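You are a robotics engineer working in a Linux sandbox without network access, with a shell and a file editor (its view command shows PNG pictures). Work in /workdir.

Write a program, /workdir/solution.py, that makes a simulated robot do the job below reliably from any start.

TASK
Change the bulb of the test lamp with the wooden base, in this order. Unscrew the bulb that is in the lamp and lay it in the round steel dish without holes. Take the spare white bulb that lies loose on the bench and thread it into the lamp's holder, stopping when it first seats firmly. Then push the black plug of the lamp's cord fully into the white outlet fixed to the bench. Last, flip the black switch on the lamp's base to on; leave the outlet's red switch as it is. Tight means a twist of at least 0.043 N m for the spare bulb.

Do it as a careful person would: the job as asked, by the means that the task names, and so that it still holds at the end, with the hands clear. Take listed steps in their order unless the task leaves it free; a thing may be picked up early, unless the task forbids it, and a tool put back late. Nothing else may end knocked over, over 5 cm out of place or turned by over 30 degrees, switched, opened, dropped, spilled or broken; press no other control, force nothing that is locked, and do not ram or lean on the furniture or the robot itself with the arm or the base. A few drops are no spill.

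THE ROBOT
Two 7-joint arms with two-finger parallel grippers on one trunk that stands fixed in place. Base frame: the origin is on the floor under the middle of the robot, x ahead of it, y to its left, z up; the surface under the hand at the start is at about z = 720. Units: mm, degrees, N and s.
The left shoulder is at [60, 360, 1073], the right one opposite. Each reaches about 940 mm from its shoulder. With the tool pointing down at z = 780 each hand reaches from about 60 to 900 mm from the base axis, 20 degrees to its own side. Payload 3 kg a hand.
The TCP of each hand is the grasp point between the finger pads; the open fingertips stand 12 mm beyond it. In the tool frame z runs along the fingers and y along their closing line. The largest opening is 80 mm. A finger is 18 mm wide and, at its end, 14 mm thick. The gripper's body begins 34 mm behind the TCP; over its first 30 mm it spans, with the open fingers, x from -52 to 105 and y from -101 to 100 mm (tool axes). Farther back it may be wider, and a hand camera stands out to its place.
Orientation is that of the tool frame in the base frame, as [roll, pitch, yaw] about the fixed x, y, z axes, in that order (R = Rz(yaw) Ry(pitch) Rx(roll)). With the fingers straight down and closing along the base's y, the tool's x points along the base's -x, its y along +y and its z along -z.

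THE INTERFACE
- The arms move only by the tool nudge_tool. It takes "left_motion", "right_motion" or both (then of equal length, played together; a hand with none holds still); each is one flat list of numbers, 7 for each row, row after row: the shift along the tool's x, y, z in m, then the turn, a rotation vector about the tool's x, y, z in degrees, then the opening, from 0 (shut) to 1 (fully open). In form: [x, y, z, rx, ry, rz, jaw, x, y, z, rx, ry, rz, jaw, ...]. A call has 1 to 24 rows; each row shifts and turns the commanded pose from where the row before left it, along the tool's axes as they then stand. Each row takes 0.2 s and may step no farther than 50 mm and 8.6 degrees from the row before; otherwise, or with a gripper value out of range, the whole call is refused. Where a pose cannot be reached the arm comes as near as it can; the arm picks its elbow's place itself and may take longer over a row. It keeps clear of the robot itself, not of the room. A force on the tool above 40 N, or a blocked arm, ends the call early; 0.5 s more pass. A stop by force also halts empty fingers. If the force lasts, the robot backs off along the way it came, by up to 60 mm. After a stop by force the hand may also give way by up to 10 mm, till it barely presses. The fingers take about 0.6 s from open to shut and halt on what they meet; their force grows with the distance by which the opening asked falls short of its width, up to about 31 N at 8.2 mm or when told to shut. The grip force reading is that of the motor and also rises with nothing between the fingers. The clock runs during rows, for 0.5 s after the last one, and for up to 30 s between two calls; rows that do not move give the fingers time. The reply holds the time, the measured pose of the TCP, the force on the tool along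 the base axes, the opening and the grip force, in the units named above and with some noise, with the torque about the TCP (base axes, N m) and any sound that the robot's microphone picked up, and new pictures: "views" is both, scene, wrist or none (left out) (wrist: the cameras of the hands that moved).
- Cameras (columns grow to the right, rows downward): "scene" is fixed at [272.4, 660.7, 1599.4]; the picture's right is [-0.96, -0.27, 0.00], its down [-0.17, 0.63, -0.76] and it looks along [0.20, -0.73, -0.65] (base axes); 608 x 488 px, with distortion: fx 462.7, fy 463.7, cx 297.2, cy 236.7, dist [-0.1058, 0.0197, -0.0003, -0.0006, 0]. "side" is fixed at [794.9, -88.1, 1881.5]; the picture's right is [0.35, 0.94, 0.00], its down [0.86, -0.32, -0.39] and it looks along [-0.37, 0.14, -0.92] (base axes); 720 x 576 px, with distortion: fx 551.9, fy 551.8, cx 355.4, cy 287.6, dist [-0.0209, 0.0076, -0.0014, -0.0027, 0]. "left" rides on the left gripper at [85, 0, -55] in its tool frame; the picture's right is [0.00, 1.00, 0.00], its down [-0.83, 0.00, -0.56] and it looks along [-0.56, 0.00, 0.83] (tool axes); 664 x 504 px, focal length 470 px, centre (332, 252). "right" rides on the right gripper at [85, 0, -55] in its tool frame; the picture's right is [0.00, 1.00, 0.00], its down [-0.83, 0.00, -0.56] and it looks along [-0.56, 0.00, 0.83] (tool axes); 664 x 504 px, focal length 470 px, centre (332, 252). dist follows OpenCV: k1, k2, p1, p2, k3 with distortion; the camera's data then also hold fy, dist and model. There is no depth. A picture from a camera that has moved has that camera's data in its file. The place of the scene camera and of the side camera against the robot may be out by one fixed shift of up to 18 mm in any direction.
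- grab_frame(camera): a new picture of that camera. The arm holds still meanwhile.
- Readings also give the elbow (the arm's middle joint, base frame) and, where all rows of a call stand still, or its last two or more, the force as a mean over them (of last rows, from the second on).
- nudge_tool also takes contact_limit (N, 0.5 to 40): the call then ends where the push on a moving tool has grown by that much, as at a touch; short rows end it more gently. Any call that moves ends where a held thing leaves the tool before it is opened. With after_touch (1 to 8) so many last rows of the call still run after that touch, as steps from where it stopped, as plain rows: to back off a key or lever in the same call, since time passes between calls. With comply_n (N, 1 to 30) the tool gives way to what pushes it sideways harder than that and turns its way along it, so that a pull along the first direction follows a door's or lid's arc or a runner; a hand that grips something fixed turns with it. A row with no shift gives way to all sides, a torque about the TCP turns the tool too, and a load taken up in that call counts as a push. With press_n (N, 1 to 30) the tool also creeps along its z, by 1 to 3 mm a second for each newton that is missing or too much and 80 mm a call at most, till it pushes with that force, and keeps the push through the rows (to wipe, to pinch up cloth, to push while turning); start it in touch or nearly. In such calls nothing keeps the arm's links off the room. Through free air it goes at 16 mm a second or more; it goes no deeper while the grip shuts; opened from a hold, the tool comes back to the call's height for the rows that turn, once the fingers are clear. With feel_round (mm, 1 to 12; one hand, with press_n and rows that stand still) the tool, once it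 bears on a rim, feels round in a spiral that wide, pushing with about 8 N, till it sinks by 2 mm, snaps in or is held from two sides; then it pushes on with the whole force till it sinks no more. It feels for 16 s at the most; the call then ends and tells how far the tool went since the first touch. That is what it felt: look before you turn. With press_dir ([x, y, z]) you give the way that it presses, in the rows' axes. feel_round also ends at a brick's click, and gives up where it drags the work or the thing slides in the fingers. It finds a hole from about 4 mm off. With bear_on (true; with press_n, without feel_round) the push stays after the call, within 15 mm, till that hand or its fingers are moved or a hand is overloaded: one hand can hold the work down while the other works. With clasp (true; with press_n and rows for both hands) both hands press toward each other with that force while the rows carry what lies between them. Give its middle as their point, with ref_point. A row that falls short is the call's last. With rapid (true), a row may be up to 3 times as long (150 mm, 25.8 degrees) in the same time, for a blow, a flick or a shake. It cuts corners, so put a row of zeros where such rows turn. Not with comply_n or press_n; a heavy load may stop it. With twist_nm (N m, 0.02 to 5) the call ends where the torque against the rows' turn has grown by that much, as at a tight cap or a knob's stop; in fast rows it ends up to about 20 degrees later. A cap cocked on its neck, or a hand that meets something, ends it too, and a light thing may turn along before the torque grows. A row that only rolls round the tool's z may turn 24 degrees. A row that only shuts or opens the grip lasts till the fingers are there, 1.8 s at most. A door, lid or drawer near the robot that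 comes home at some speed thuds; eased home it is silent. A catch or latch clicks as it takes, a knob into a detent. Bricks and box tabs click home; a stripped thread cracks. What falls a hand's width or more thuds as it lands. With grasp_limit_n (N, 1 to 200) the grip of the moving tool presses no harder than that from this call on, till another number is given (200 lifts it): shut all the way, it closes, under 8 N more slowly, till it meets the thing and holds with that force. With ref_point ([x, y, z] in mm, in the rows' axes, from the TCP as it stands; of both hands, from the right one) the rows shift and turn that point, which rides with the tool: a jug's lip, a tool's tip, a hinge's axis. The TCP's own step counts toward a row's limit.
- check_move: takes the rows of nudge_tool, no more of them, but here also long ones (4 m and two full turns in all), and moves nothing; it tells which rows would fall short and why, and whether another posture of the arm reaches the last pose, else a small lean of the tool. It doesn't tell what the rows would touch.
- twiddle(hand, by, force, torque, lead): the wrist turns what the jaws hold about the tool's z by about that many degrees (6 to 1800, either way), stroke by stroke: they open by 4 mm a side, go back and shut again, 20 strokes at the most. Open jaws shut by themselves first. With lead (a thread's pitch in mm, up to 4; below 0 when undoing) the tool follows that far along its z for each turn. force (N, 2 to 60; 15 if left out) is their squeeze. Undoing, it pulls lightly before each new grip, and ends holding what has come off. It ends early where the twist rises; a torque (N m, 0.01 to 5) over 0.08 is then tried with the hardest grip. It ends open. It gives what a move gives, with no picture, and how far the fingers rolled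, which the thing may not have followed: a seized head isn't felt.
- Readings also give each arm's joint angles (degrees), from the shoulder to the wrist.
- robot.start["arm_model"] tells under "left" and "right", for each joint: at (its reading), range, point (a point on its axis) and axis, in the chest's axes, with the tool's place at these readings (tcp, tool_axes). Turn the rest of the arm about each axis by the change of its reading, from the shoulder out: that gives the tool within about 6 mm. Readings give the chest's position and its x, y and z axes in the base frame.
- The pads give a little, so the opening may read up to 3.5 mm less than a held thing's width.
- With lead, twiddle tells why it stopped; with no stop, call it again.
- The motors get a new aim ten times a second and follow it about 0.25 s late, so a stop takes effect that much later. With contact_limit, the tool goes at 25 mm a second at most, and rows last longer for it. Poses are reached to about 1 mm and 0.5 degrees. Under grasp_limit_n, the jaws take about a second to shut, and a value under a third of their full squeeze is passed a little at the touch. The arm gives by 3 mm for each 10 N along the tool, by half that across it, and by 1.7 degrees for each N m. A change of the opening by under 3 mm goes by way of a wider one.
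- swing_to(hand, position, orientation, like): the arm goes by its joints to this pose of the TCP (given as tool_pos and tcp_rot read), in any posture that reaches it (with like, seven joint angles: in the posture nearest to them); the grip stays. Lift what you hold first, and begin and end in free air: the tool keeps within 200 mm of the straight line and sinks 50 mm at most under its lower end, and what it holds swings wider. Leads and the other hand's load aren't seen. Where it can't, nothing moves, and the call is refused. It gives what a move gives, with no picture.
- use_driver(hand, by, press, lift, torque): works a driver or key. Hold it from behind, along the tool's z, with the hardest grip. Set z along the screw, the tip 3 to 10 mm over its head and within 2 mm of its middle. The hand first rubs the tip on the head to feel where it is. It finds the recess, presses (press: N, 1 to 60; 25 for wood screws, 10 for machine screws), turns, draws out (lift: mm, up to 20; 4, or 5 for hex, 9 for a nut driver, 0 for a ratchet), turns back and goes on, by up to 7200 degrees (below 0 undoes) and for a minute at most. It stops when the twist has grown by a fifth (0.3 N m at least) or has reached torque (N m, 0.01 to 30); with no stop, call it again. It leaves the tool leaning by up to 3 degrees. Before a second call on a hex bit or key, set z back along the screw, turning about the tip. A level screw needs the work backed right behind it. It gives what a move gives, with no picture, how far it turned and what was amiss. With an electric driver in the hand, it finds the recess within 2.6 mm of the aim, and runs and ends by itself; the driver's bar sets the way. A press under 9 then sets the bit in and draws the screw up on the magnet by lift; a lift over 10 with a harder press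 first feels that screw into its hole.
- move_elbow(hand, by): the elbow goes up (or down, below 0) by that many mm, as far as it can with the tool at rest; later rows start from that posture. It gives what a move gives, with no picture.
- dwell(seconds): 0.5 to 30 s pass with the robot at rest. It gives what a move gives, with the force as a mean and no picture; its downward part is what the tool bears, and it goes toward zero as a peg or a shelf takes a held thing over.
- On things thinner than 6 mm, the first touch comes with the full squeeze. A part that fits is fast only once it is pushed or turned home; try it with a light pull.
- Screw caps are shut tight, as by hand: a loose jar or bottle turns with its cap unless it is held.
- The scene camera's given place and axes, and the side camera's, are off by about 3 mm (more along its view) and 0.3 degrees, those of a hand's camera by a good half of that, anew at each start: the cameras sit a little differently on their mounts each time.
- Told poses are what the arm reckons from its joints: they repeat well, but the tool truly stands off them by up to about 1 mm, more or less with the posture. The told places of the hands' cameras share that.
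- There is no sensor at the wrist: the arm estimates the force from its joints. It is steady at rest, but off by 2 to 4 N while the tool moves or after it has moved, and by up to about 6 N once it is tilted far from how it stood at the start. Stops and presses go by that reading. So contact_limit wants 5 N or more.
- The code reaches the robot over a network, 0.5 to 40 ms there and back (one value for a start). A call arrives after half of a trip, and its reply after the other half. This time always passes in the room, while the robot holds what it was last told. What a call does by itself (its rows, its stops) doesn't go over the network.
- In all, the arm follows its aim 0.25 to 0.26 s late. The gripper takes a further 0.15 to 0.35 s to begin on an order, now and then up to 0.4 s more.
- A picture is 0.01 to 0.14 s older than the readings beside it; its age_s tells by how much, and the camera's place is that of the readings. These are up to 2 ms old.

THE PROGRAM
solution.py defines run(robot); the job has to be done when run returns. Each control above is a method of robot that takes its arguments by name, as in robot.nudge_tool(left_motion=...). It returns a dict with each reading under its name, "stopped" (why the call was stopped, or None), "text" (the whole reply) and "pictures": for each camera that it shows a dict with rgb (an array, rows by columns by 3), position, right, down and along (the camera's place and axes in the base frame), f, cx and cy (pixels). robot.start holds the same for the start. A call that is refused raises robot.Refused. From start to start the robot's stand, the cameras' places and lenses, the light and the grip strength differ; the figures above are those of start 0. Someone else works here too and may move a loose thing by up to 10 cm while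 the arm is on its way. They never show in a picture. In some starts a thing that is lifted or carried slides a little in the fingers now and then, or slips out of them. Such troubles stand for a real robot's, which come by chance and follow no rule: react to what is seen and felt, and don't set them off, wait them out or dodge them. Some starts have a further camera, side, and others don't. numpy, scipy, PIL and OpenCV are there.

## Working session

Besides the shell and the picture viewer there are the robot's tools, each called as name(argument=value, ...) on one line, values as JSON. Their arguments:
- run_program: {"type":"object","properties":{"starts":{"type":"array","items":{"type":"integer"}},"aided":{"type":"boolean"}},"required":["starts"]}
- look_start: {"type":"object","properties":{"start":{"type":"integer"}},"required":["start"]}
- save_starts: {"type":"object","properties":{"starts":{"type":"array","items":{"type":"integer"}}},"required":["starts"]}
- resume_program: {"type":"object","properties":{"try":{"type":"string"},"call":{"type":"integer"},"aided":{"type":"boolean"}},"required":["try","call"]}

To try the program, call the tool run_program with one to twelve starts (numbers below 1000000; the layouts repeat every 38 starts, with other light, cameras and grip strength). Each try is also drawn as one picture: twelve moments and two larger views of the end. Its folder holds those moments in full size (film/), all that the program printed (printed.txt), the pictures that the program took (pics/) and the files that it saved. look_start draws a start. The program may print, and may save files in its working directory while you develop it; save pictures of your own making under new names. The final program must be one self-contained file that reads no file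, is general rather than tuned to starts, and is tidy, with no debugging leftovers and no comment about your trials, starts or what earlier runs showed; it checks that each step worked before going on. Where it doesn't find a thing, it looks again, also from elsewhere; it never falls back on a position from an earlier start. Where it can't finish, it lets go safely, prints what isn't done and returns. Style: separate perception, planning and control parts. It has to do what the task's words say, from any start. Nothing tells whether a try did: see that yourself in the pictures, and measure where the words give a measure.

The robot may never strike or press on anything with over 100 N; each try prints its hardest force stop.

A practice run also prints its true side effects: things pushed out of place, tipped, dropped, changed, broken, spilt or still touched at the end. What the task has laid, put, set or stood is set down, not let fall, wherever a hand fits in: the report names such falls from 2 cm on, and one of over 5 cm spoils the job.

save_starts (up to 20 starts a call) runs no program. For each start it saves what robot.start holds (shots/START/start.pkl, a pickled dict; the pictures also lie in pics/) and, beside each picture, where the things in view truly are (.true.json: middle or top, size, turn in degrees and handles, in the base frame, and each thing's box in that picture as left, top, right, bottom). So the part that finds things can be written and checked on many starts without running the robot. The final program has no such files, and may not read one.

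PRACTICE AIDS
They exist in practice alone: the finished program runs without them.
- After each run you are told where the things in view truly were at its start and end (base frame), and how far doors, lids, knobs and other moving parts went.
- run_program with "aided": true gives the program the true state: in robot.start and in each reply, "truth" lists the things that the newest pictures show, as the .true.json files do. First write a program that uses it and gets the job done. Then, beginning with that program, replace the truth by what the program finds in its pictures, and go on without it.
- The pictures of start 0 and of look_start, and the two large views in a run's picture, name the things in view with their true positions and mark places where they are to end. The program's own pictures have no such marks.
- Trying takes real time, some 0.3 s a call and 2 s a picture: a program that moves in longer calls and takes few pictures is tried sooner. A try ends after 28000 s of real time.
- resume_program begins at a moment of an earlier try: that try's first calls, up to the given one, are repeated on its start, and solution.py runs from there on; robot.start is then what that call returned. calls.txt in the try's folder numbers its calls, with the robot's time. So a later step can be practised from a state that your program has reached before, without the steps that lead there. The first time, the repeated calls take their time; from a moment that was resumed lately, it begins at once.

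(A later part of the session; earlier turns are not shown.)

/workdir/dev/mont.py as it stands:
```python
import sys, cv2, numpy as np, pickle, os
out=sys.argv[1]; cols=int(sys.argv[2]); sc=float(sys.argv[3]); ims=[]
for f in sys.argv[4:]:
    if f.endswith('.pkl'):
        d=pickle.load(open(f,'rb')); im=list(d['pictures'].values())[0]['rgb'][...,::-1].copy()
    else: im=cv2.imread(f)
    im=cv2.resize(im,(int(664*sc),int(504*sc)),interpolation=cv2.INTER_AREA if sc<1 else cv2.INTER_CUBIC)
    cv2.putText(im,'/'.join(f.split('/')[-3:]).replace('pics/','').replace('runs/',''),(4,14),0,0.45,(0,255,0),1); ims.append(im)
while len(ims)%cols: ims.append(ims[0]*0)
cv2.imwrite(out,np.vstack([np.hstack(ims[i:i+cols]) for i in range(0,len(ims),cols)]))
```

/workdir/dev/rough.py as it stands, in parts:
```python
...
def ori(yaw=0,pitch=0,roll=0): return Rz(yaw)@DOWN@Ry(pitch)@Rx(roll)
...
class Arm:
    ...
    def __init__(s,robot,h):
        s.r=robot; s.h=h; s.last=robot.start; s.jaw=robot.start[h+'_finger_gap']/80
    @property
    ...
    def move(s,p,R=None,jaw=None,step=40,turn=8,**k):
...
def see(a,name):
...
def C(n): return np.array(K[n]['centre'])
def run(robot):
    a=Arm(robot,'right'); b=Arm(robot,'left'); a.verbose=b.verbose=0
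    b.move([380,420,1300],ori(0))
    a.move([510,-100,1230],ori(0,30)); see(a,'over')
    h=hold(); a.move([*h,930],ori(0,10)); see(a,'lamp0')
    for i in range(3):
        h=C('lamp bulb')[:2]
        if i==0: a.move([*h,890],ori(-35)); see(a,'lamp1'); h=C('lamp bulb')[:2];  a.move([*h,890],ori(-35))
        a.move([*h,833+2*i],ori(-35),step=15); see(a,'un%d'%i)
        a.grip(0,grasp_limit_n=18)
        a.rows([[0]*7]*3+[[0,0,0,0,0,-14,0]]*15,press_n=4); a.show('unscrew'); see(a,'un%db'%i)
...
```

run_program(starts=[1,2,3,4,5,6], aided=true)

```text
start 1: the program ran to its end; ended at 202 s after 143 calls; force stops 0; side effects: none; picture: runs/012_start1/film.png
truly, at the start (base frame, mm): test lamp middle [695.0, -230.0, 751.0], turned -90.0 degrees; lamp bulb middle [700.0, -230.0, 812.0], turned -90.0 degrees; parts dish top [480.0, 90.0, 734.0], turned -90.0 degrees; black lamp plug middle [535.0, -159.0, 727.0], turned -150.0 degrees; bench outlet middle [907.0, -81.0, 927.0], turned -90.0 degrees; lamp switch middle [656.0, -230.0, 755.0], turned to -12.0 degrees (shut -12.0, open 12.0)
truly, at the end (base frame, mm): test lamp middle [702.0, -228.0, 751.0], turned -96.0 degrees; lamp bulb middle [479.0, 82.0, 758.0], turned -131.0 degrees; parts dish top [480.0, 90.0, 734.0], turned -90.0 degrees; black lamp plug middle [620.0, -50.0, 766.0], turned -90.0 degrees; bench outlet middle [907.0, -81.0, 927.0], turned -90.0 degrees; lamp switch middle [664.0, -224.0, 755.0], turned to 12.0 degrees (shut -12.0, open 12.0); lamp cord middle [579.0, -240.0, 747.0]; spare bulb middle [707.0, -228.0, 812.0], turned 83.0 degrees; outlet switch middle [621.0, -102.0, 759.0], turned to 12.0 degrees (shut -12.0, open 12.0); kitchen scale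 tare button middle [684.0, -495.0, 739.0], slid to -0.0 (shut 0.0, open 2.0); kitchen scale middle [770.0, -440.0, 729.0], turned -90.0 degrees; insulating tape roll middle [340.0, -350.0, 729.0], turned -90.0 degrees; steel parts dish middle [480.0, 90.0, 741.0], turned -90.0 degrees; blue-plug drawer middle [1042.0, -268.0, 813.0], slid to 0.0 (shut 0.0, open 117.0); black-plug drawer middle [1042.0, -268.0, 879.0], slid to 0.0 (shut 0.0, open 117.0); passed-goods drawer middle [1042.0, -268.0, 747.0], slid to 0.0 (shut 0.0, open 117.0)
truly, parts that move: lamp switch turns from -12 (shut) to 12 (open) degrees: -12 at the start, -12 to 12 on the way, 12 at the end; outlet switch turns from -12 (shut) to 12 (open) degrees: 12 at the start, 12 to 12 on the way, 12 at the end; kitchen scale tare button slides from 0 (shut) to 2 (open) mm: -0 at the start, -0 to -0 on the way, -0 at the end; black-plug drawer slides from 0 (shut) to 117 (open) mm: 0 at the start, 0 to 0 on the way, 0 at the end; blue-plug drawer slides from 0 (shut) to 117 (open) mm: 0 at the start, 0 to 0 on the way, 0 at the end; grey-plug drawer slides from 0 (shut) to 117 (open) mm: 0 at the start, 0 to 0 on the way, 0 at the end; passed-goods drawer slides from 0 (shut) to 117 (open) mm: 0 at the start, 0 to 0 on the way, 0 at the end; green-plug drawer slides from 0 (shut) to 117 (open) mm: 0 at the start, 0 to 0 on the way, 0 at the end
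ount asked; the commanded pose is now the measured on 
   in4b 146.2 spare bulb [706.0, -228.0, 812.0] 101.0 0 | tcp [ 706.2 -228.7  829.8] 56.3
screw r 153.1 [706.7, -227.7, 832.5] [-179.8, -0.2, -87.4] F [-1.3, -1.9, 1.4] T [0.19, -0.2, -0.07] g 57.9 16.1  stopped in row 7 (right hand): the torque grew by the amount asked; the commanded pose is now the measured one 
   in5b 153.1 test lamp [702.0, -228.0, 751.0] -96.0 0 | tcp [ 706.7 -227.7  832.5] 57.9
   in5b 153.1 lamp switch [664.0, -224.0, 755.0] -12.0 None | tcp [ 706.7 -227.7  832.5] 57.9
   in5b 153.1 spare bulb [707.0, -228.0, 812.0] 83.0 0 | tcp [ 706.7 -227.7  832.5] 57.9
   plug4 174.3 black lamp plug [534.0, -158.0, 817.0] -151.0 90 | tcp [ 537.3 -164.7  825.9] 27.2
   plug5 178.5 black lamp plug [622.0, -50.0, 824.0] -90.0 2 | tcp [612.5 -50.4 831.5] 27.2
   plug6 179.7 black lamp plug [621.0, -50.0, 797.0] -90.0 2 | tcp [611.1 -49.9 804.5] 27.2
   plug7 181.1 black lamp plug [620.0, -50.0, 789.0] -90.0 2 | tcp [610.9 -50.1 795.8] 27.2
move err [-0.2  0.4  8.1] 0.5 r 185.1 [610.7, -49.7, 777.9] [179.7, 45.3, 179.7] F [-2.2, 0.0, 3.4] T [0.18, 0.14, -0.15] g 27.2 41.0  stopped in row 17 (right hand): the force on the tool changed by as much as was asked; the commanded pose now  
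   plug8 185.1 black lamp plug [620.0, -50.0, 771.0] -90.0 1 | tcp [610.7 -49.7 777.9] 27.2
press r 187.7 [610.3, -49.6, 773.0] [179.7, 45.8, 179.6] F [-7.4, -3.3, 29.0] T [-0.19, 0.03, -0.14] g 27.2 41.3   ['heard: snap']
   plug9 187.7 black lamp plug [620.0, -50.0, 766.0] -90.0 0 | tcp [610.3 -49.6 773. ] 27.2
{'name': 'black lamp plug', 'centre': [620.0, -50.0, 766.0], 'size': [29.0, 15.0, 54.0], 'yaw': -90.0, 'tilt': 0, 'foot_top_z': [739.0, 793.0]}
{'name': 'black lamp plug', 'centre': [620.0, -50.0, 766.0], 'size': [29.0, 15.0, 54.0], 'yaw': -90.0, 'tilt': 0, 'foot_top_z': [739.0, 793.0]}
move err [ 2.1 -0.1  8.3] 0.7 r 200.1 [666.5, -271.4, 771.3] [179.4, 40.5, 173.4] F [-2.9, -0.9, 1.8] T [0.11, 0.03, -0.12] g 80.0 0.1  stopped in row 14 (right hand): the force on the tool changed by as much as was asked; the commanded pose now  ['heard: click']
   sw2 200.1 lamp switch [664.0, -224.0, 755.0] 12.0 None | tcp [ 666.5 -271.4  771.3] 80.0
move err [-1.   0.3 -0.4] 0.8 r 201.3 [653.5, -270.0, 787.6] [-179.4, 39.5, 174.8] F [-1.7, -0.1, 0.0] T [0.2, -0.13, -0.27] g 80.0 0.1   
move err [ 0.   0.2 -0.5] 0.2 r 202.3 [604.8, -264.8, 842.5] [180.0, 40.2, 174.1] F [-2.4, -1.3, 1.7] T [0.29, 0.13, -0.03] g 80.0 0.0

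start 2: the program ran to its end; ended at 184 s after 137 calls; force stops 0; side effects: none; picture: runs/012_start2/film.png
truly, at the start (base frame, mm): test lamp middle [695.0, -180.0, 751.0], turned -90.0 degrees; lamp bulb middle [700.0, -180.0, 812.0], turned -90.0 degrees; parts dish top [480.0, 140.0, 734.0], turned -90.0 degrees; black lamp plug middle [535.0, -109.0, 727.0], turned -150.0 degrees; bench outlet middle [907.0, -31.0, 927.0], turned -90.0 degrees; lamp switch middle [656.0, -180.0, 755.0], turned to -12.0 degrees (shut -12.0, open 12.0)
truly, at the end (base frame, mm): test lamp middle [697.0, -179.0, 751.0], turned -94.0 degrees; lamp bulb middle [479.0, 132.0, 758.0], turned -130.0 degrees; parts dish top [480.0, 140.0, 734.0], turned -90.0 degrees; black lamp plug middle [620.0, 0.0, 766.0], turned -90.0 degrees; bench outlet middle [907.0, -31.0, 927.0], turned -90.0 degrees; lamp switch middle [660.0, -177.0, 755.0], turned to 12.0 degrees (shut -12.0, open 12.0); lamp cord middle [578.0, -191.0, 747.0]; spare bulb middle [702.0, -179.0, 812.0], turned 87.0 degrees; outlet switch middle [621.0, -52.0, 759.0], turned to 12.0 degrees (shut -12.0, open 12.0); kitchen scale tare button middle [684.0, -445.0, 739.0], slid to -0.0 (shut 0.0, open 2.0); kitchen scale middle [770.0, -390.0, 729.0], turned -90.0 degrees; insulating tape roll middle [340.0, -300.0, 729.0], turned -90.0 degrees; steel parts dish middle [480.0, 140.0, 741.0], turned -90.0 degrees; blue-plug drawer middle [1042.0, -218.0, 813.0], slid to 0.0 (shut 0.0, open 117.0); black-plug drawer middle [1042.0, -218.0, 879.0], slid to 0.0 (shut 0.0, open 117.0)
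truly, parts that move: lamp switch turns from -12 (shut) to 12 (open) degrees: -12 at the start, -12 to 12 on the way, 12 at the end; outlet switch turns from -12 (shut) to 12 (open) degrees: 12 at the start, 12 to 12 on the way, 12 at the end; kitchen scale tare button slides from 0 (shut) to 2 (open) mm: -0 at the start, -0 to -0 on the way, -0 at the end; black-plug drawer slides from 0 (shut) to 117 (open) mm: 0 at the start, 0 to 0 on the way, 0 at the end; blue-plug drawer slides from 0 (shut) to 117 (open) mm: 0 at the start, 0 to 0 on the way, 0 at the end; grey-plug drawer slides from 0 (shut) to 117 (open) mm: 0 at the start, 0 to 0 on the way, 0 at the end; passed-goods drawer slides from 0 (shut) to 117 (open) mm: 0 at the start, 0 to 0 on the way, 0 at the end; green-plug drawer slides from 0 (shut) to 117 (open) mm: 0 at the start, 0 to 0 on the way, 0 at the end
.9  834.1] 58.0
   in3b 126.4 spare bulb [701.0, -180.0, 813.0] 148.0 0 | tcp [ 700.2 -179.9  832.7] 58.5
screw r 137.0 [701.8, -179.5, 831.9] [-180.0, 0.2, -130.4] F [1.1, 0.0, 0.0] T [-0.2, 0.1, 0.0] g 56.2 19.6  stopped in row 14 (right hand): the torque grew by the amount asked; the commanded pose is now the measured on 
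   in4b 137.0 test lamp [697.0, -179.0, 751.0] -94.0 0 | tcp [ 701.8 -179.5  831.9] 56.2
   in4b 137.0 lamp switch [659.0, -176.0, 755.0] -12.0 None | tcp [ 701.8 -179.5  831.9] 56.2
   in4b 137.0 spare bulb [702.0, -179.0, 812.0] 87.0 0 | tcp [ 701.8 -179.5  831.9] 56.2
   plug4 156.8 black lamp plug [535.0, -109.0, 818.0] -150.0 91 | tcp [ 538.2 -115.2  826.7] 27.2
   plug5 160.9 black lamp plug [621.0, 0.0, 824.0] -90.0 1 | tcp [ 6.124e+02 -1.000e-01  8.302e+02] 27.2
   plug6 162.1 black lamp plug [620.0, 0.0, 799.0] -90.0 1 | tcp [ 6.117e+02 -2.000e-01  8.054e+02] 27.2
   plug7 163.4 black lamp plug [620.0, 0.0, 787.0] -90.0 1 | tcp [ 6.111e+02 -2.000e-01  7.940e+02] 27.2
move err [0.5 0.6 8.6] 0.4 r 167.4 [611.6, 0.4, 776.6] [179.8, 45.2, 179.6] F [-1.9, 1.2, 1.6] T [-0.11, 0.16, -0.06] g 27.2 32.1  stopped in row 17 (right hand): the force on the tool changed by as much as was asked; the commanded pose now  
   plug8 167.4 black lamp plug [620.0, 0.0, 770.0] -90.0 1 | tcp [6.116e+02 4.000e-01 7.766e+02] 27.2
press r 169.9 [611.4, 0.4, 772.4] [179.5, 45.8, 179.4] F [-6.8, -4.4, 27.9] T [-0.32, 0.19, -0.13] g 27.2 32.1   ['heard: snap']
   plug9 169.9 black lamp plug [620.0, 0.0, 766.0] -90.0 0 | tcp [6.114e+02 4.000e-01 7.724e+02] 27.2
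{'name': 'black lamp plug', 'centre': [620.0, 0.0, 766.0], 'size': [29.0, 15.0, 54.0], 'yaw': -90.0, 'tilt': 0, 'foot_top_z': [739.0, 793.0]}
{'name': 'black lamp plug', 'centre': [620.0, 0.0, 766.0], 'size': [29.0, 15.0, 54.0], 'yaw': -90.0, 'tilt': 0, 'foot_top_z': [739.0, 793.0]}
move err [0.4 0.1 8.7] 0.7 r 182.0 [661.4, -223.5, 771.7] [179.2, 39.8, 175.4] F [-1.7, -1.1, 3.0] T [0.16, 0.08, 0.03] g 80.0 0.0  stopped in row 14 (right hand): the force on the tool changed by as much as was asked; the commanded pose now  ['heard: click']
   sw2 182.0 lamp switch [660.0, -177.0, 755.0] 12.0 None | tcp [ 661.4 -223.5  771.7] 80.0
move err [-0.2  0.4 -0.8] 0.5 r 183.1 [650.8, -222.5, 787.2] [-179.5, 39.9, 176.1] F [-1.4, -0.6, -0.3] T [0.12, 0.01, -0.15] g 80.0 0.1   
move err [0.2 0.3 0.3] 0.7 r 184.0 [601.3, -219.1, 843.3] [-179.7, 40.1, 176.8] F [-0.4, 0.0, 0.5] T [-0.02, 0.12, -0.06] g 80.0 0.1

start 3: the program ran to its end; ended at 183 s after 135 calls; force stops 0; side effects: none; picture: runs/012_start3/film.png
truly, at the start (base frame, mm): test lamp middle [695.0, -130.0, 751.0], turned -90.0 degrees; lamp bulb middle [700.0, -130.0, 812.0], turned -90.0 degrees; parts dish top [480.0, 190.0, 734.0], turned -90.0 degrees; black lamp plug middle [535.0, -59.0, 727.0], turned -150.0 degrees; bench outlet middle [907.0, 19.0, 927.0], turned -90.0 degrees; lamp switch middle [656.0, -130.0, 755.0], turned to -12.0 degrees (shut -12.0, open 12.0)
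truly, at the end (base frame, mm): test lamp middle [694.0, -129.0, 751.0], turned -100.0 degrees; lamp bulb middle [479.0, 181.0, 758.0], turned -131.0 degrees; parts dish top [480.0, 190.0, 734.0], turned -90.0 degrees; black lamp plug middle [620.0, 51.0, 766.0], turned -90.0 degrees; bench outlet middle [907.0, 19.0, 927.0], turned -90.0 degrees; lamp switch middle [657.0, -123.0, 755.0], turned to 12.0 degrees (shut -12.0, open 12.0); lamp cord middle [570.0, -135.0, 747.0]; spare bulb middle [699.0, -130.0, 812.0], turned 82.0 degrees; outlet switch middle [621.0, -2.0, 759.0], turned to 12.0 degrees (shut -12.0, open 12.0); kitchen scale tare button middle [684.0, -395.0, 739.0], slid to -0.0 (shut 0.0, open 2.0); kitchen scale middle [770.0, -340.0, 729.0], turned -90.0 degrees; insulating tape roll middle [340.0, -250.0, 729.0], turned -90.0 degrees; steel parts dish middle [480.0, 190.0, 741.0], turned -90.0 degrees; blue-plug drawer middle [1042.0, -168.0, 813.0], slid to 0.0 (shut 0.0, open 117.0); black-plug drawer middle [1042.0, -168.0, 879.0], slid to 0.0 (shut 0.0, open 117.0)
truly, parts that move: lamp switch turns from -12 (shut) to 12 (open) degrees: -12 at the start, -12 to 12 on the way, 12 at the end; outlet switch turns from -12 (shut) to 12 (open) degrees: 12 at the start, 12 to 12 on the way, 12 at the end; kitchen scale tare button slides from 0 (shut) to 2 (open) mm: -0 at the start, -0 to -0 on the way, -0 at the end; black-plug drawer slides from 0 (shut) to 117 (open) mm: 0 at the start, 0 to 0 on the way, 0 at the end; blue-plug drawer slides from 0 (shut) to 117 (open) mm: 0 at the start, 0 to 0 on the way, 0 at the end; grey-plug drawer slides from 0 (shut) to 117 (open) mm: 0 at the start, 0 to 0 on the way, 0 at the end; passed-goods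 drawer slides from 0 (shut) to 117 (open) mm: 0 at the start, 0 to 0 on the way, 0 at the end; green-plug drawer slides from 0 (shut) to 117 (open) mm: 0 at the start, 0 to 0 on the way, 0 at the end
8 spare bulb [700.0, -130.0, 814.0] -91.0 0 | tcp [ 700.7 -130.2  835.3] 57.8
   in3b 124.0 spare bulb [701.0, -130.0, 813.0] 149.0 0 | tcp [ 700.4 -129.9  830.9] 58.5
screw r 134.4 [699.6, -129.6, 830.6] [180.0, -0.3, -136.8] F [-1.7, 1.6, 1.8] T [-0.24, -0.1, 0.14] g 56.8 16.4  stopped in row 16 (right hand): the torque grew by the amount asked; the commanded pose is now the measured on 
   in4b 134.4 test lamp [694.0, -129.0, 751.0] -100.0 0 | tcp [ 699.6 -129.6  830.6] 56.8
   in4b 134.4 lamp switch [656.0, -122.0, 755.0] -12.0 None | tcp [ 699.6 -129.6  830.6] 56.8
   in4b 134.4 spare bulb [699.0, -130.0, 812.0] 82.0 0 | tcp [ 699.6 -129.6  830.6] 56.8
   plug4 154.6 black lamp plug [535.0, -60.0, 816.0] -150.0 91 | tcp [538.2 -65.3 826. ] 27.5
   plug5 158.8 black lamp plug [622.0, 50.0, 824.0] -91.0 1 | tcp [612.8  50.2 829.7] 27.5
   plug6 160.0 black lamp plug [621.0, 50.0, 799.0] -91.0 1 | tcp [611.4  49.9 805.5] 27.5
   plug7 161.4 black lamp plug [621.0, 50.0, 787.0] -91.0 1 | tcp [611.2  50.1 793.8] 27.5
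move err [-0.7  0.3  6.5] 0.6 r 165.7 [610.5, 50.4, 774.3] [-179.8, 45.5, -179.7] F [1.3, -2.1, -3.6] T [0.06, 0.15, 0.4] g 27.5 22.6  stopped in row 18 (right hand): the force on the tool changed by as much as was asked; the commanded pose now  
   plug8 165.7 black lamp plug [620.0, 51.0, 768.0] -90.0 1 | tcp [610.5  50.4 774.3] 27.5
press r 168.2 [610.5, 50.5, 771.9] [179.4, 45.7, 179.7] F [-5.4, -6.5, 27.3] T [-0.04, 0.01, 0.3] g 27.5 23.0   ['heard: snap']
   plug9 168.2 black lamp plug [620.0, 51.0, 766.0] -90.0 0 | tcp [610.5  50.5 771.9] 27.5
{'name': 'black lamp plug', 'centre': [620.0, 51.0, 766.0], 'size': [29.0, 15.0, 54.0], 'yaw': -90.0, 'tilt': 0, 'foot_top_z': [739.0, 793.0]}
{'name': 'black lamp plug', 'centre': [620.0, 51.0, 766.0], 'size': [29.0, 15.0, 54.0], 'yaw': -90.0, 'tilt': 0, 'foot_top_z': [739.0, 793.0]}
move err [0.2 0.1 8.7] 0.6 r 180.6 [653.7, -169.5, 771.7] [179.3, 40.2, 169.7] F [1.7, 0.5, 2.0] T [-0.2, 0.01, 0.24] g 79.9 0.1  stopped in row 12 (right hand): the force on the tool changed by as much as was asked; the commanded pose now  ['heard: click']
   sw2 180.6 lamp switch [657.0, -123.0, 755.0] 12.0 None | tcp [ 653.7 -169.5  771.7] 79.9
move err [ 0.3 -0.4 -0.7] 0.6 r 181.8 [644.0, -168.3, 787.3] [-179.4, 39.6, 170.6] F [2.2, -0.1, 1.5] T [-0.1, 0.15, 0.23] g 79.9 0.0   
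move err [-0.2  0.4  0.1] 0.3 r 182.7 [594.2, -158.8, 843.1] [179.7, 40.1, 169.7] F [2.3, -1.1, 0.9] T [-0.15, 0.15, 0.15] g 79.9 0.1

start 4: the program ran to its end; ended at 153 s after 127 calls; force stops 0; side effects: none; picture: runs/012_start4/film.png
truly, at the start (base frame, mm): test lamp middle [695.0, -230.0, 751.0], turned -90.0 degrees; lamp bulb middle [700.0, -230.0, 812.0], turned -90.0 degrees; parts dish top [480.0, 90.0, 734.0], turned -90.0 degrees; black lamp plug middle [535.0, -159.0, 727.0], turned -150.0 degrees; bench outlet middle [907.0, -81.0, 927.0], turned -90.0 degrees; lamp switch middle [656.0, -230.0, 755.0], turned to -12.0 degrees (shut -12.0, open 12.0)
truly, at the end (base frame, mm): test lamp middle [695.0, -230.0, 751.0], turned -90.0 degrees; lamp bulb middle [478.0, 84.0, 758.0], turned -133.0 degrees; parts dish top [480.0, 90.0, 734.0], turned -90.0 degrees; black lamp plug middle [620.0, -49.0, 766.0], turned -90.0 degrees; bench outlet middle [907.0, -81.0, 927.0], turned -90.0 degrees; lamp switch middle [658.0, -230.0, 755.0], turned to 12.0 degrees (shut -12.0, open 12.0); lamp cord middle [582.0, -244.0, 747.0]; spare bulb middle [700.0, -230.0, 817.0], turned -103.0 degrees; outlet switch middle [621.0, -102.0, 759.0], turned to 12.0 degrees (shut -12.0, open 12.0); kitchen scale tare button middle [684.0, -495.0, 739.0], slid to -0.0 (shut 0.0, open 2.0); kitchen scale middle [770.0, -440.0, 729.0], turned -90.0 degrees; insulating tape roll middle [340.0, -350.0, 729.0], turned -90.0 degrees; steel parts dish middle [480.0, 90.0, 741.0], turned -90.0 degrees; blue-plug drawer middle [1042.0, -268.0, 813.0], slid to 0.0 (shut 0.0, open 117.0); black-plug drawer middle [1042.0, -268.0, 879.0],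 slid to 0.0 (shut 0.0, open 117.0); passed-goods drawer middle [1042.0, -268.0, 747.0], slid to 0.0 (shut 0.0, open 117.0)
truly, parts that move: lamp switch turns from -12 (shut) to 12 (open) degrees: -12 at the start, -12 to 12 on the way, 12 at the end; outlet switch turns from -12 (shut) to 12 (open) degrees: 12 at the start, 12 to 12 on the way, 12 at the end; kitchen scale tare button slides from 0 (shut) to 2 (open) mm: -0 at the start, -0 to -0 on the way, -0 at the end; black-plug drawer slides from 0 (shut) to 117 (open) mm: 0 at the start, 0 to 0 on the way, 0 at the end; blue-plug drawer slides from 0 (shut) to 117 (open) mm: 0 at the start, 0 to 0 on the way, 0 at the end; grey-plug drawer slides from 0 (shut) to 117 (open) mm: 0 at the start, 0 to 0 on the way, 0 at the end; passed-goods drawer slides from 0 (shut) to 117 (open) mm: 0 at the start, 0 to 0 on the way, 0 at the end; green-plug drawer slides from 0 (shut) to 117 (open) mm: 0 at the start, 0 to 0 on the way, 0 at the end
8 -229.   860.1] 55.8
   hold2_2 97.2 spare bulb [702.0, -230.0, 834.0] -99.0 2 | tcp [ 701.1 -230.1  856.7] 55.8
move err [ 0.3  0.  21.2] 0.0 r 98.8 [701.4, -230.1, 853.9] [179.8, 0.1, -134.9] F [-2.2, -0.1, -1.3] T [-0.03, -0.22, 0.04] g 55.8 21.9  stopped in row 5 (right hand): the force on the tool changed by as much as was asked; the commanded pose now l 
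   hold3_2 98.8 spare bulb [702.0, -230.0, 831.0] -99.0 2 | tcp [ 701.4 -230.1  853.9] 55.8
   hold5_2 104.0 spare bulb [701.0, -230.0, 837.0] -99.0 2 | tcp [ 700.7 -230.1  859.2] 55.8
   lamp2 106.3 spare bulb [701.0, -230.0, 817.0] -103.0 0 | tcp [ 700.4 -229.8  960. ] 79.8
   plug4 124.2 black lamp plug [534.0, -158.0, 816.0] -150.0 90 | tcp [ 537.3 -164.2  825.7] 27.3
   plug5 128.4 black lamp plug [622.0, -49.0, 823.0] -90.0 1 | tcp [612.5 -49.5 830. ] 27.3
   plug6 129.6 black lamp plug [622.0, -51.0, 798.0] -90.0 1 | tcp [611.7 -51.1 804.8] 27.3
   plug7 131.0 black lamp plug [620.0, -50.0, 788.0] -90.0 1 | tcp [610.  -50.3 794.6] 27.3
move err [0.4 0.7 8.2] 0.2 r 135.0 [610.4, -49.6, 776.8] [179.9, 45.2, 179.9] F [-2.3, -0.9, 0.4] T [0.01, -0.34, 0.08] g 27.3 26.7  stopped in row 17 (right hand): the force on the tool changed by as much as was asked; the commanded pose now  
   plug8 135.0 black lamp plug [620.0, -50.0, 770.0] -90.0 1 | tcp [610.4 -49.6 776.8] 27.3
press r 137.6 [610.1, -49.4, 772.7] [179.5, 45.7, 179.5] F [-7.8, -4.7, 27.6] T [-0.28, -0.39, 0.09] g 27.3 27.3   ['heard: snap']
   plug9 137.6 black lamp plug [620.0, -49.0, 766.0] -90.0 0 | tcp [610.1 -49.4 772.7] 27.3
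{'name': 'black lamp plug', 'centre': [620.0, -49.0, 766.0], 'size': [29.0, 15.0, 54.0], 'yaw': -90.0, 'tilt': 0, 'foot_top_z': [739.0, 793.0]}
{'name': 'black lamp plug', 'centre': [620.0, -49.0, 766.0], 'size': [29.0, 15.0, 54.0], 'yaw': -90.0, 'tilt': 0, 'foot_top_z': [739.0, 793.0]}
move err [0.4 0.4 8.5] 0.6 r 150.7 [663.6, -276.6, 771.5] [179.4, 40.4, 179.6] F [-0.7, -0.4, 1.1] T [0.09, -0.2, -0.03] g 80.0 0.1  stopped in row 16 (right hand): the force on the tool changed by as much as was asked; the commanded pose now  ['heard: click']
   sw2 150.7 lamp switch [658.0, -230.0, 755.0] 12.0 None | tcp [ 663.6 -276.6  771.5] 80.0
move err [-0.6  0.3 -0.6] 0.3 r 151.8 [652.6, -276.7, 787.4] [-179.6, 40.0, -179.7] F [-1.7, -0.6, -0.6] T [0.14, -0.17, -0.14] g 80.0 0.0   
move err [ 1.3  0.1 -0.2] 0.4 r 152.8 [604.5, -276.9, 842.8] [-179.9, 39.7, -179.7] F [-0.9, 0.5, -1.3] T [-0.06, -0.19, -0.15] g 80.0 0.1

start 5: the program crashed; ended at 0 s after 1 calls; force stops 0; side effects: none; picture: runs/012_start5/film.png
truly, at the start (base frame, mm): test lamp middle [695.0, -180.0, 751.0], turned -90.0 degrees; lamp bulb middle [700.0, -180.0, 812.0], turned -90.0 degrees; parts dish top [480.0, 140.0, 734.0], turned -90.0 degrees; black lamp plug middle [535.0, -109.0, 727.0], turned -150.0 degrees; bench outlet middle [907.0, -31.0, 927.0], turned -90.0 degrees; lamp switch middle [656.0, -180.0, 755.0], turned to -12.0 degrees (shut -12.0, open 12.0)
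truly, at the end (base frame, mm): test lamp middle [695.0, -180.0, 751.0], turned -90.0 degrees; lamp bulb middle [700.0, -180.0, 812.0], turned -90.0 degrees; parts dish top [480.0, 140.0, 734.0], turned -90.0 degrees; black lamp plug middle [535.0, -109.0, 727.0], turned -150.0 degrees; bench outlet middle [907.0, -31.0, 927.0], turned -90.0 degrees; lamp switch middle [656.0, -180.0, 755.0], turned to -12.0 degrees (shut -12.0, open 12.0)
truly, parts that move: lamp switch turns from -12 (shut) to 12 (open) degrees: -12 at the start, -12 to -12 on the way, -12 at the end
Traceback (most recent call last):
  File "solution.py", line 73, in run
    b.move([380,420,1300],ori(0))
    ~~~~~~^^^^^^^^^^^^^^^^^^^^^^^
  File "solution.py", line 34, in move
    s.rows(rows[i:i+24],**k)
    ~~~~~~^^^^^^^^^^^^^^^^^^
  File "solution.py", line 22, in rows
    s.last=s.r.nudge_tool(**{s.h+'_motion':[float(x) for r in rows for x in r]},**k); return s.last
           ~~~~~~~~~~~~~~^^^^^^^^^^^^^^^^^^^^^^^^^^^^^^^^^^^^^^^^^^^^^^^^^^^^^^^^^^^
Refused: 1.00125 is not a number from 0 to 1

start 6: the program ran to its end; ended at 197 s after 147 calls; force stops 0; side effects: none; picture: runs/012_start6/film.png
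truly, at the start (base frame, mm): test lamp middle [695.0, -130.0, 751.0], turned -90.0 degrees; lamp bulb middle [700.0, -130.0, 812.0], turned -90.0 degrees; parts dish top [480.0, 190.0, 734.0], turned -90.0 degrees; black lamp plug middle [535.0, -59.0, 727.0], turned -150.0 degrees; bench outlet middle [907.0, 19.0, 927.0], turned -90.0 degrees; lamp switch middle [656.0, -130.0, 755.0], turned to -12.0 degrees (shut -12.0, open 12.0)
truly, at the end (base frame, mm): test lamp middle [698.0, -130.0, 751.0], turned -94.0 degrees; lamp bulb middle [478.0, 199.0, 758.0], turned 130.0 degrees; parts dish top [480.0, 190.0, 734.0], turned -90.0 degrees; black lamp plug middle [620.0, 50.0, 766.0], turned -90.0 degrees; bench outlet middle [907.0, 19.0, 927.0], turned -90.0 degrees; lamp switch middle [661.0, -127.0, 755.0], turned to 12.0 degrees (shut -12.0, open 12.0); lamp cord middle [578.0, -140.0, 747.0]; spare bulb middle [703.0, -130.0, 812.0], turned 87.0 degrees; outlet switch middle [621.0, -2.0, 759.0], turned to 12.0 degrees (shut -12.0, open 12.0); kitchen scale tare button middle [684.0, -395.0, 739.0], slid to -0.0 (shut 0.0, open 2.0); kitchen scale middle [770.0, -340.0, 729.0], turned -90.0 degrees; insulating tape roll middle [340.0, -250.0, 729.0], turned -90.0 degrees; steel parts dish middle [480.0, 190.0, 741.0], turned -90.0 degrees; blue-plug drawer middle [1042.0, -168.0, 813.0], slid to 0.0 (shut 0.0, open 117.0); black-plug drawer middle [1042.0, -168.0, 879.0], slid to 0.0 (shut 0.0, open 117.0); black plug middle [1042.0, -189.0, 868.0], turned -95.0 degrees
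truly, parts that move: lamp switch turns from -12 (shut) to 12 (open) degrees: -12 at the start, -12 to 12 on the way, 12 at the end; outlet switch turns from -12 (shut) to 12 (open) degrees: 12 at the start, 12 to 12 on the way, 12 at the end; kitchen scale tare button slides from 0 (shut) to 2 (open) mm: -0 at the start, -0 to -0 on the way, -0 at the end; black-plug drawer slides from 0 (shut) to 117 (open) mm: 0 at the start, 0 to 0 on the way, 0 at the end; blue-plug drawer slides from 0 (shut) to 117 (open) mm: 0 at the start, 0 to 0 on the way, 0 at the end; grey-plug drawer slides from 0 (shut) to 117 (open) mm: 0 at the start, 0 to 0 on the way, 0 at the end; passed-goods drawer slides from 0 (shut) to 117 (open) mm: 0 at the start, 0 to 0 on the way, 0 at the end; green-plug drawer slides from 0 (shut) to 117 (open) mm: 0 at the start, 0 to 0 on the way, 0 at the end
rew by the amount asked; the commanded pose is now the measured one 
   in5b 139.7 spare bulb [703.0, -131.0, 812.0] 114.0 0 | tcp [ 702.3 -130.4  829.3] 58.2
screw r 146.2 [703.6, -130.4, 832.8] [179.9, 0.0, -96.1] F [-2.0, 1.5, 0.1] T [0.06, -0.42, 0.01] g 57.0 15.8  stopped in row 9 (right hand): the torque grew by the amount asked; the commanded pose is now the measured one 
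   in6b 146.2 test lamp [699.0, -130.0, 751.0] -94.0 0 | tcp [ 703.6 -130.4  832.8] 57.0
   in6b 146.2 lamp switch [660.0, -127.0, 755.0] -12.0 None | tcp [ 703.6 -130.4  832.8] 57.0
   in6b 146.2 spare bulb [704.0, -130.0, 812.0] 87.0 0 | tcp [ 703.6 -130.4  832.8] 57.0
   plug4 167.1 black lamp plug [534.0, -59.0, 817.0] -150.0 91 | tcp [537.5 -64.6 826.1] 27.2
   plug5 171.2 black lamp plug [623.0, 50.0, 824.0] -90.0 1 | tcp [613.2  49.8 831.2] 27.2
   plug6 172.4 black lamp plug [621.0, 50.0, 797.0] -90.0 1 | tcp [611.3  50.2 804.5] 27.2
   plug7 173.7 black lamp plug [620.0, 50.0, 788.0] -90.0 1 | tcp [610.2  50.6 795.3] 27.2
move err [0.7 0.  5.5] 0.5 r 178.2 [610.9, 50.6, 774.8] [179.8, 45.3, 179.8] F [-0.7, -1.2, -4.6] T [-0.17, -0.31, 0.29] g 27.2 27.3  stopped in row 18 (right hand): the force on the tool changed by as much as was asked; the commanded pose now  
   plug8 178.2 black lamp plug [620.0, 50.0, 768.0] -90.0 0 | tcp [610.9  50.6 774.8] 27.2
press r 180.7 [610.5, 50.6, 772.6] [179.5, 45.4, 179.4] F [-3.4, -7.7, 27.8] T [-0.19, -0.33, 0.44] g 27.2 27.0   ['heard: snap']
   plug9 180.7 black lamp plug [620.0, 50.0, 766.0] -90.0 0 | tcp [610.5  50.6 772.6] 27.2
{'name': 'black lamp plug', 'centre': [620.0, 50.0, 766.0], 'size': [29.0, 15.0, 54.0], 'yaw': -90.0, 'tilt': 0, 'foot_top_z': [739.0, 793.0]}
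{'name': 'black lamp plug', 'centre': [620.0, 50.0, 766.0], 'size': [29.0, 15.0, 54.0], 'yaw': -90.0, 'tilt': 0, 'foot_top_z': [739.0, 793.0]}
move err [ 0.9 -0.2  8.5] 0.7 r 194.4 [663.9, -174.8, 771.5] [179.2, 40.2, 175.6] F [-1.9, -3.4, 1.3] T [0.17, -0.31, 0.39] g 80.0 0.0  stopped in row 15 (right hand): the force on the tool changed by as much as was asked; the commanded pose now  ['heard: click']
   sw2 194.4 lamp switch [661.0, -127.0, 755.0] 12.0 None | tcp [ 663.9 -174.8  771.5] 80.0
move err [-0.7  0.3 -0.9] 0.5 r 195.6 [652.3, -173.6, 787.1] [-179.4, 40.1, 176.6] F [-1.5, -1.3, -1.6] T [0.06, -0.31, 0.28] g 80.0 0.1   
move err [ 0.3 -0.4  0.1] 0.1 r 196.5 [603.4, -170.8, 843.1] [180.0, 39.9, 175.9] F [-2.1, -2.1, -1.2] T [0.04, -0.29, 0.29] g 80.0 0.1
```

```bash
cd /workdir; for s in 1 2 3 4 6; do echo == $s; grep -E "oldup|dish[0-9]|spare[0-9]|hold[0-9]|in0 |twist" runs/012_start$s/printed.txt | sed 's/\.0\b//g; s/  */ /g' | cut -c1-110 | awk -v s=$s 's==4 || /hold[345]/'; done; cd runs; python3 ../dev/mont.py /tmp/a.png 3 0.8 012_start1/over.pkl 012_start4/hold1.pkl 012_start4/hold2_0.pkl 012_start2/dish0.pkl 012_start3/regrasp.pkl 012_start6/plug9.pkl 012_start1/sw0.pkl 012_start2/sw2.pkl 012_start3/sw3.pkl
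```

```text
== 1
 hold3_0 80.9 spare bulb [702, -228, 832] -91 0 | tcp [ 701.8 -228.1 852.7] 57.6
 hold4_0 85.1 spare bulb [702, -229, 823] -91 0 | tcp [ 701.9 -228.4 844.2] 57.6
== 2
 hold3_0 75.6 spare bulb [700, -180, 831] -90 1 | tcp [ 700.9 -179.2 852.7] 57.5
 hold4_0 79.7 spare bulb [699, -180, 821] -90 0 | tcp [ 699.4 -179.4 842. ] 57.5
== 3
 hold3_0 77 spare bulb [700, -130, 818] -90 0 | tcp [ 699.6 -129.3 838.7] 57.5
== 4
 oldup 52 lamp bulb [701, -230, 858] 180 2 | tcp [ 698.1 -230.6 877.6] 56.4
 dish0 55.3 lamp bulb [479, 90, 859] 179 71 | tcp [497.9 89. 868.7] 56.2
 dish1 56.3 lamp bulb [480, 91, 810] -179 71 | tcp [498.5 89.9 819.3] 56.2
 dish2 61.8 lamp bulb [479, 92, 759] -179 76 | tcp [498.3 90.5 767. ] 56.4
 dish3 65.1 lamp bulb [478, 84, 758] -133 76 | tcp [497.8 89.6 886.6] 70.3
 spare0 68.1 insulating tape roll [340, -350, 729] -90 0 | tcp [ 339.6 -148.8 900.4] 80
 spare3 75.2 spare bulb [339, -151, 869] -90 0 | tcp [ 339.1 -150.7 889.8] 57.6
 hold0 77.8 spare bulb [701, -229, 873] -99 2 | tcp [ 700.6 -229.1 895.3] 55.8
 hold1 78.7 spare bulb [700, -231, 853] -99 2 | tcp [ 699.9 -230.6 875.4] 55.8
 hold2_0 80.8 spare bulb [701, -230, 834] -99 2 | tcp [ 699.9 -229.4 856.6] 55.8
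 hold3_0 82.5 spare bulb [701, -230, 831] -99 2 | tcp [ 700.3 -229.4 853.8] 55.8
 hold5_0 87.5 spare bulb [701, -230, 838] -99 2 | tcp [ 699.9 -229.6 860.3] 55.8
 hold2_1 89 spare bulb [701, -230, 833] -99 2 | tcp [ 700.2 -229.5 855.8] 55.8
 hold3_1 90.7 spare bulb [701, -230, 831] -99 2 | tcp [ 700.1 -229.2 853.9] 55.8
 hold5_1 95.7 spare bulb [700, -229, 837] -99 2 | tcp [ 699.8 -229. 860.1] 55.8
 hold2_2 97.2 spare bulb [702, -230, 834] -99 2 | tcp [ 701.1 -230.1 856.7] 55.8
 hold3_2 98.8 spare bulb [702, -230, 831] -99 2 | tcp [ 701.4 -230.1 853.9] 55.8
 hold5_2 104 spare bulb [701, -230, 837] -99 2 | tcp [ 700.7 -230.1 859.2] 55.8
== 6
 hold3_0 76.5 spare bulb [702, -131, 817] -90 0 | tcp [ 702.1 -131.5 838.9] 57.6
```

View /tmp/a.png

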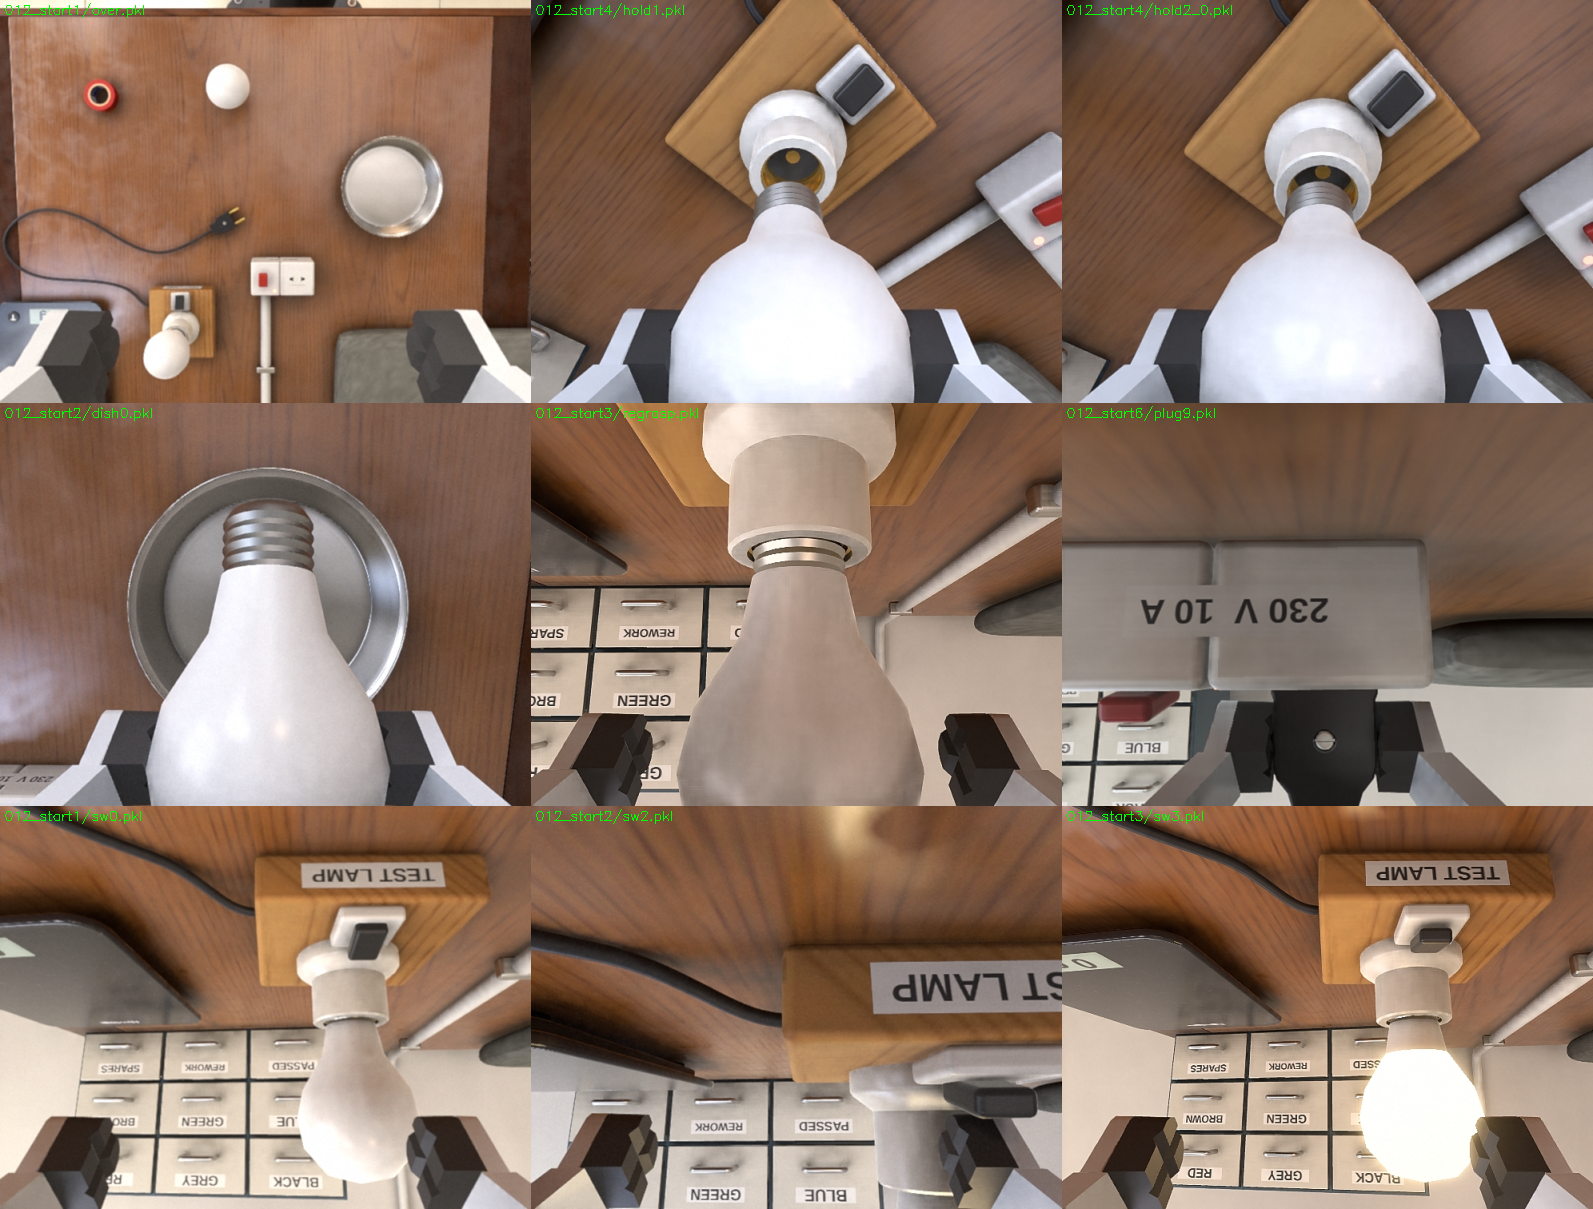

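```bash
cd /workdir; sed -i "s|s.jaw=robot.start\[h+'_finger_gap'\]/80|s.jaw=min(1,robot.start[h+'_finger_gap']/80)|" dev/lib0.py dev/rough.py
python3 - <<'E'
s=open('dev/rough.py').read()
s=s.replace("def run(robot):\n","def run(robot):\n    import sys; sys.stdout=open('log.txt','w',buffering=1)\n")
s+="    a.move([510,-100,1230],ori(0,30)); see(a,'over_end')\n"
open('dev/rough.py','w').write(s); open('solution.py','w').write(s)
E
```

```text
(no output)
```

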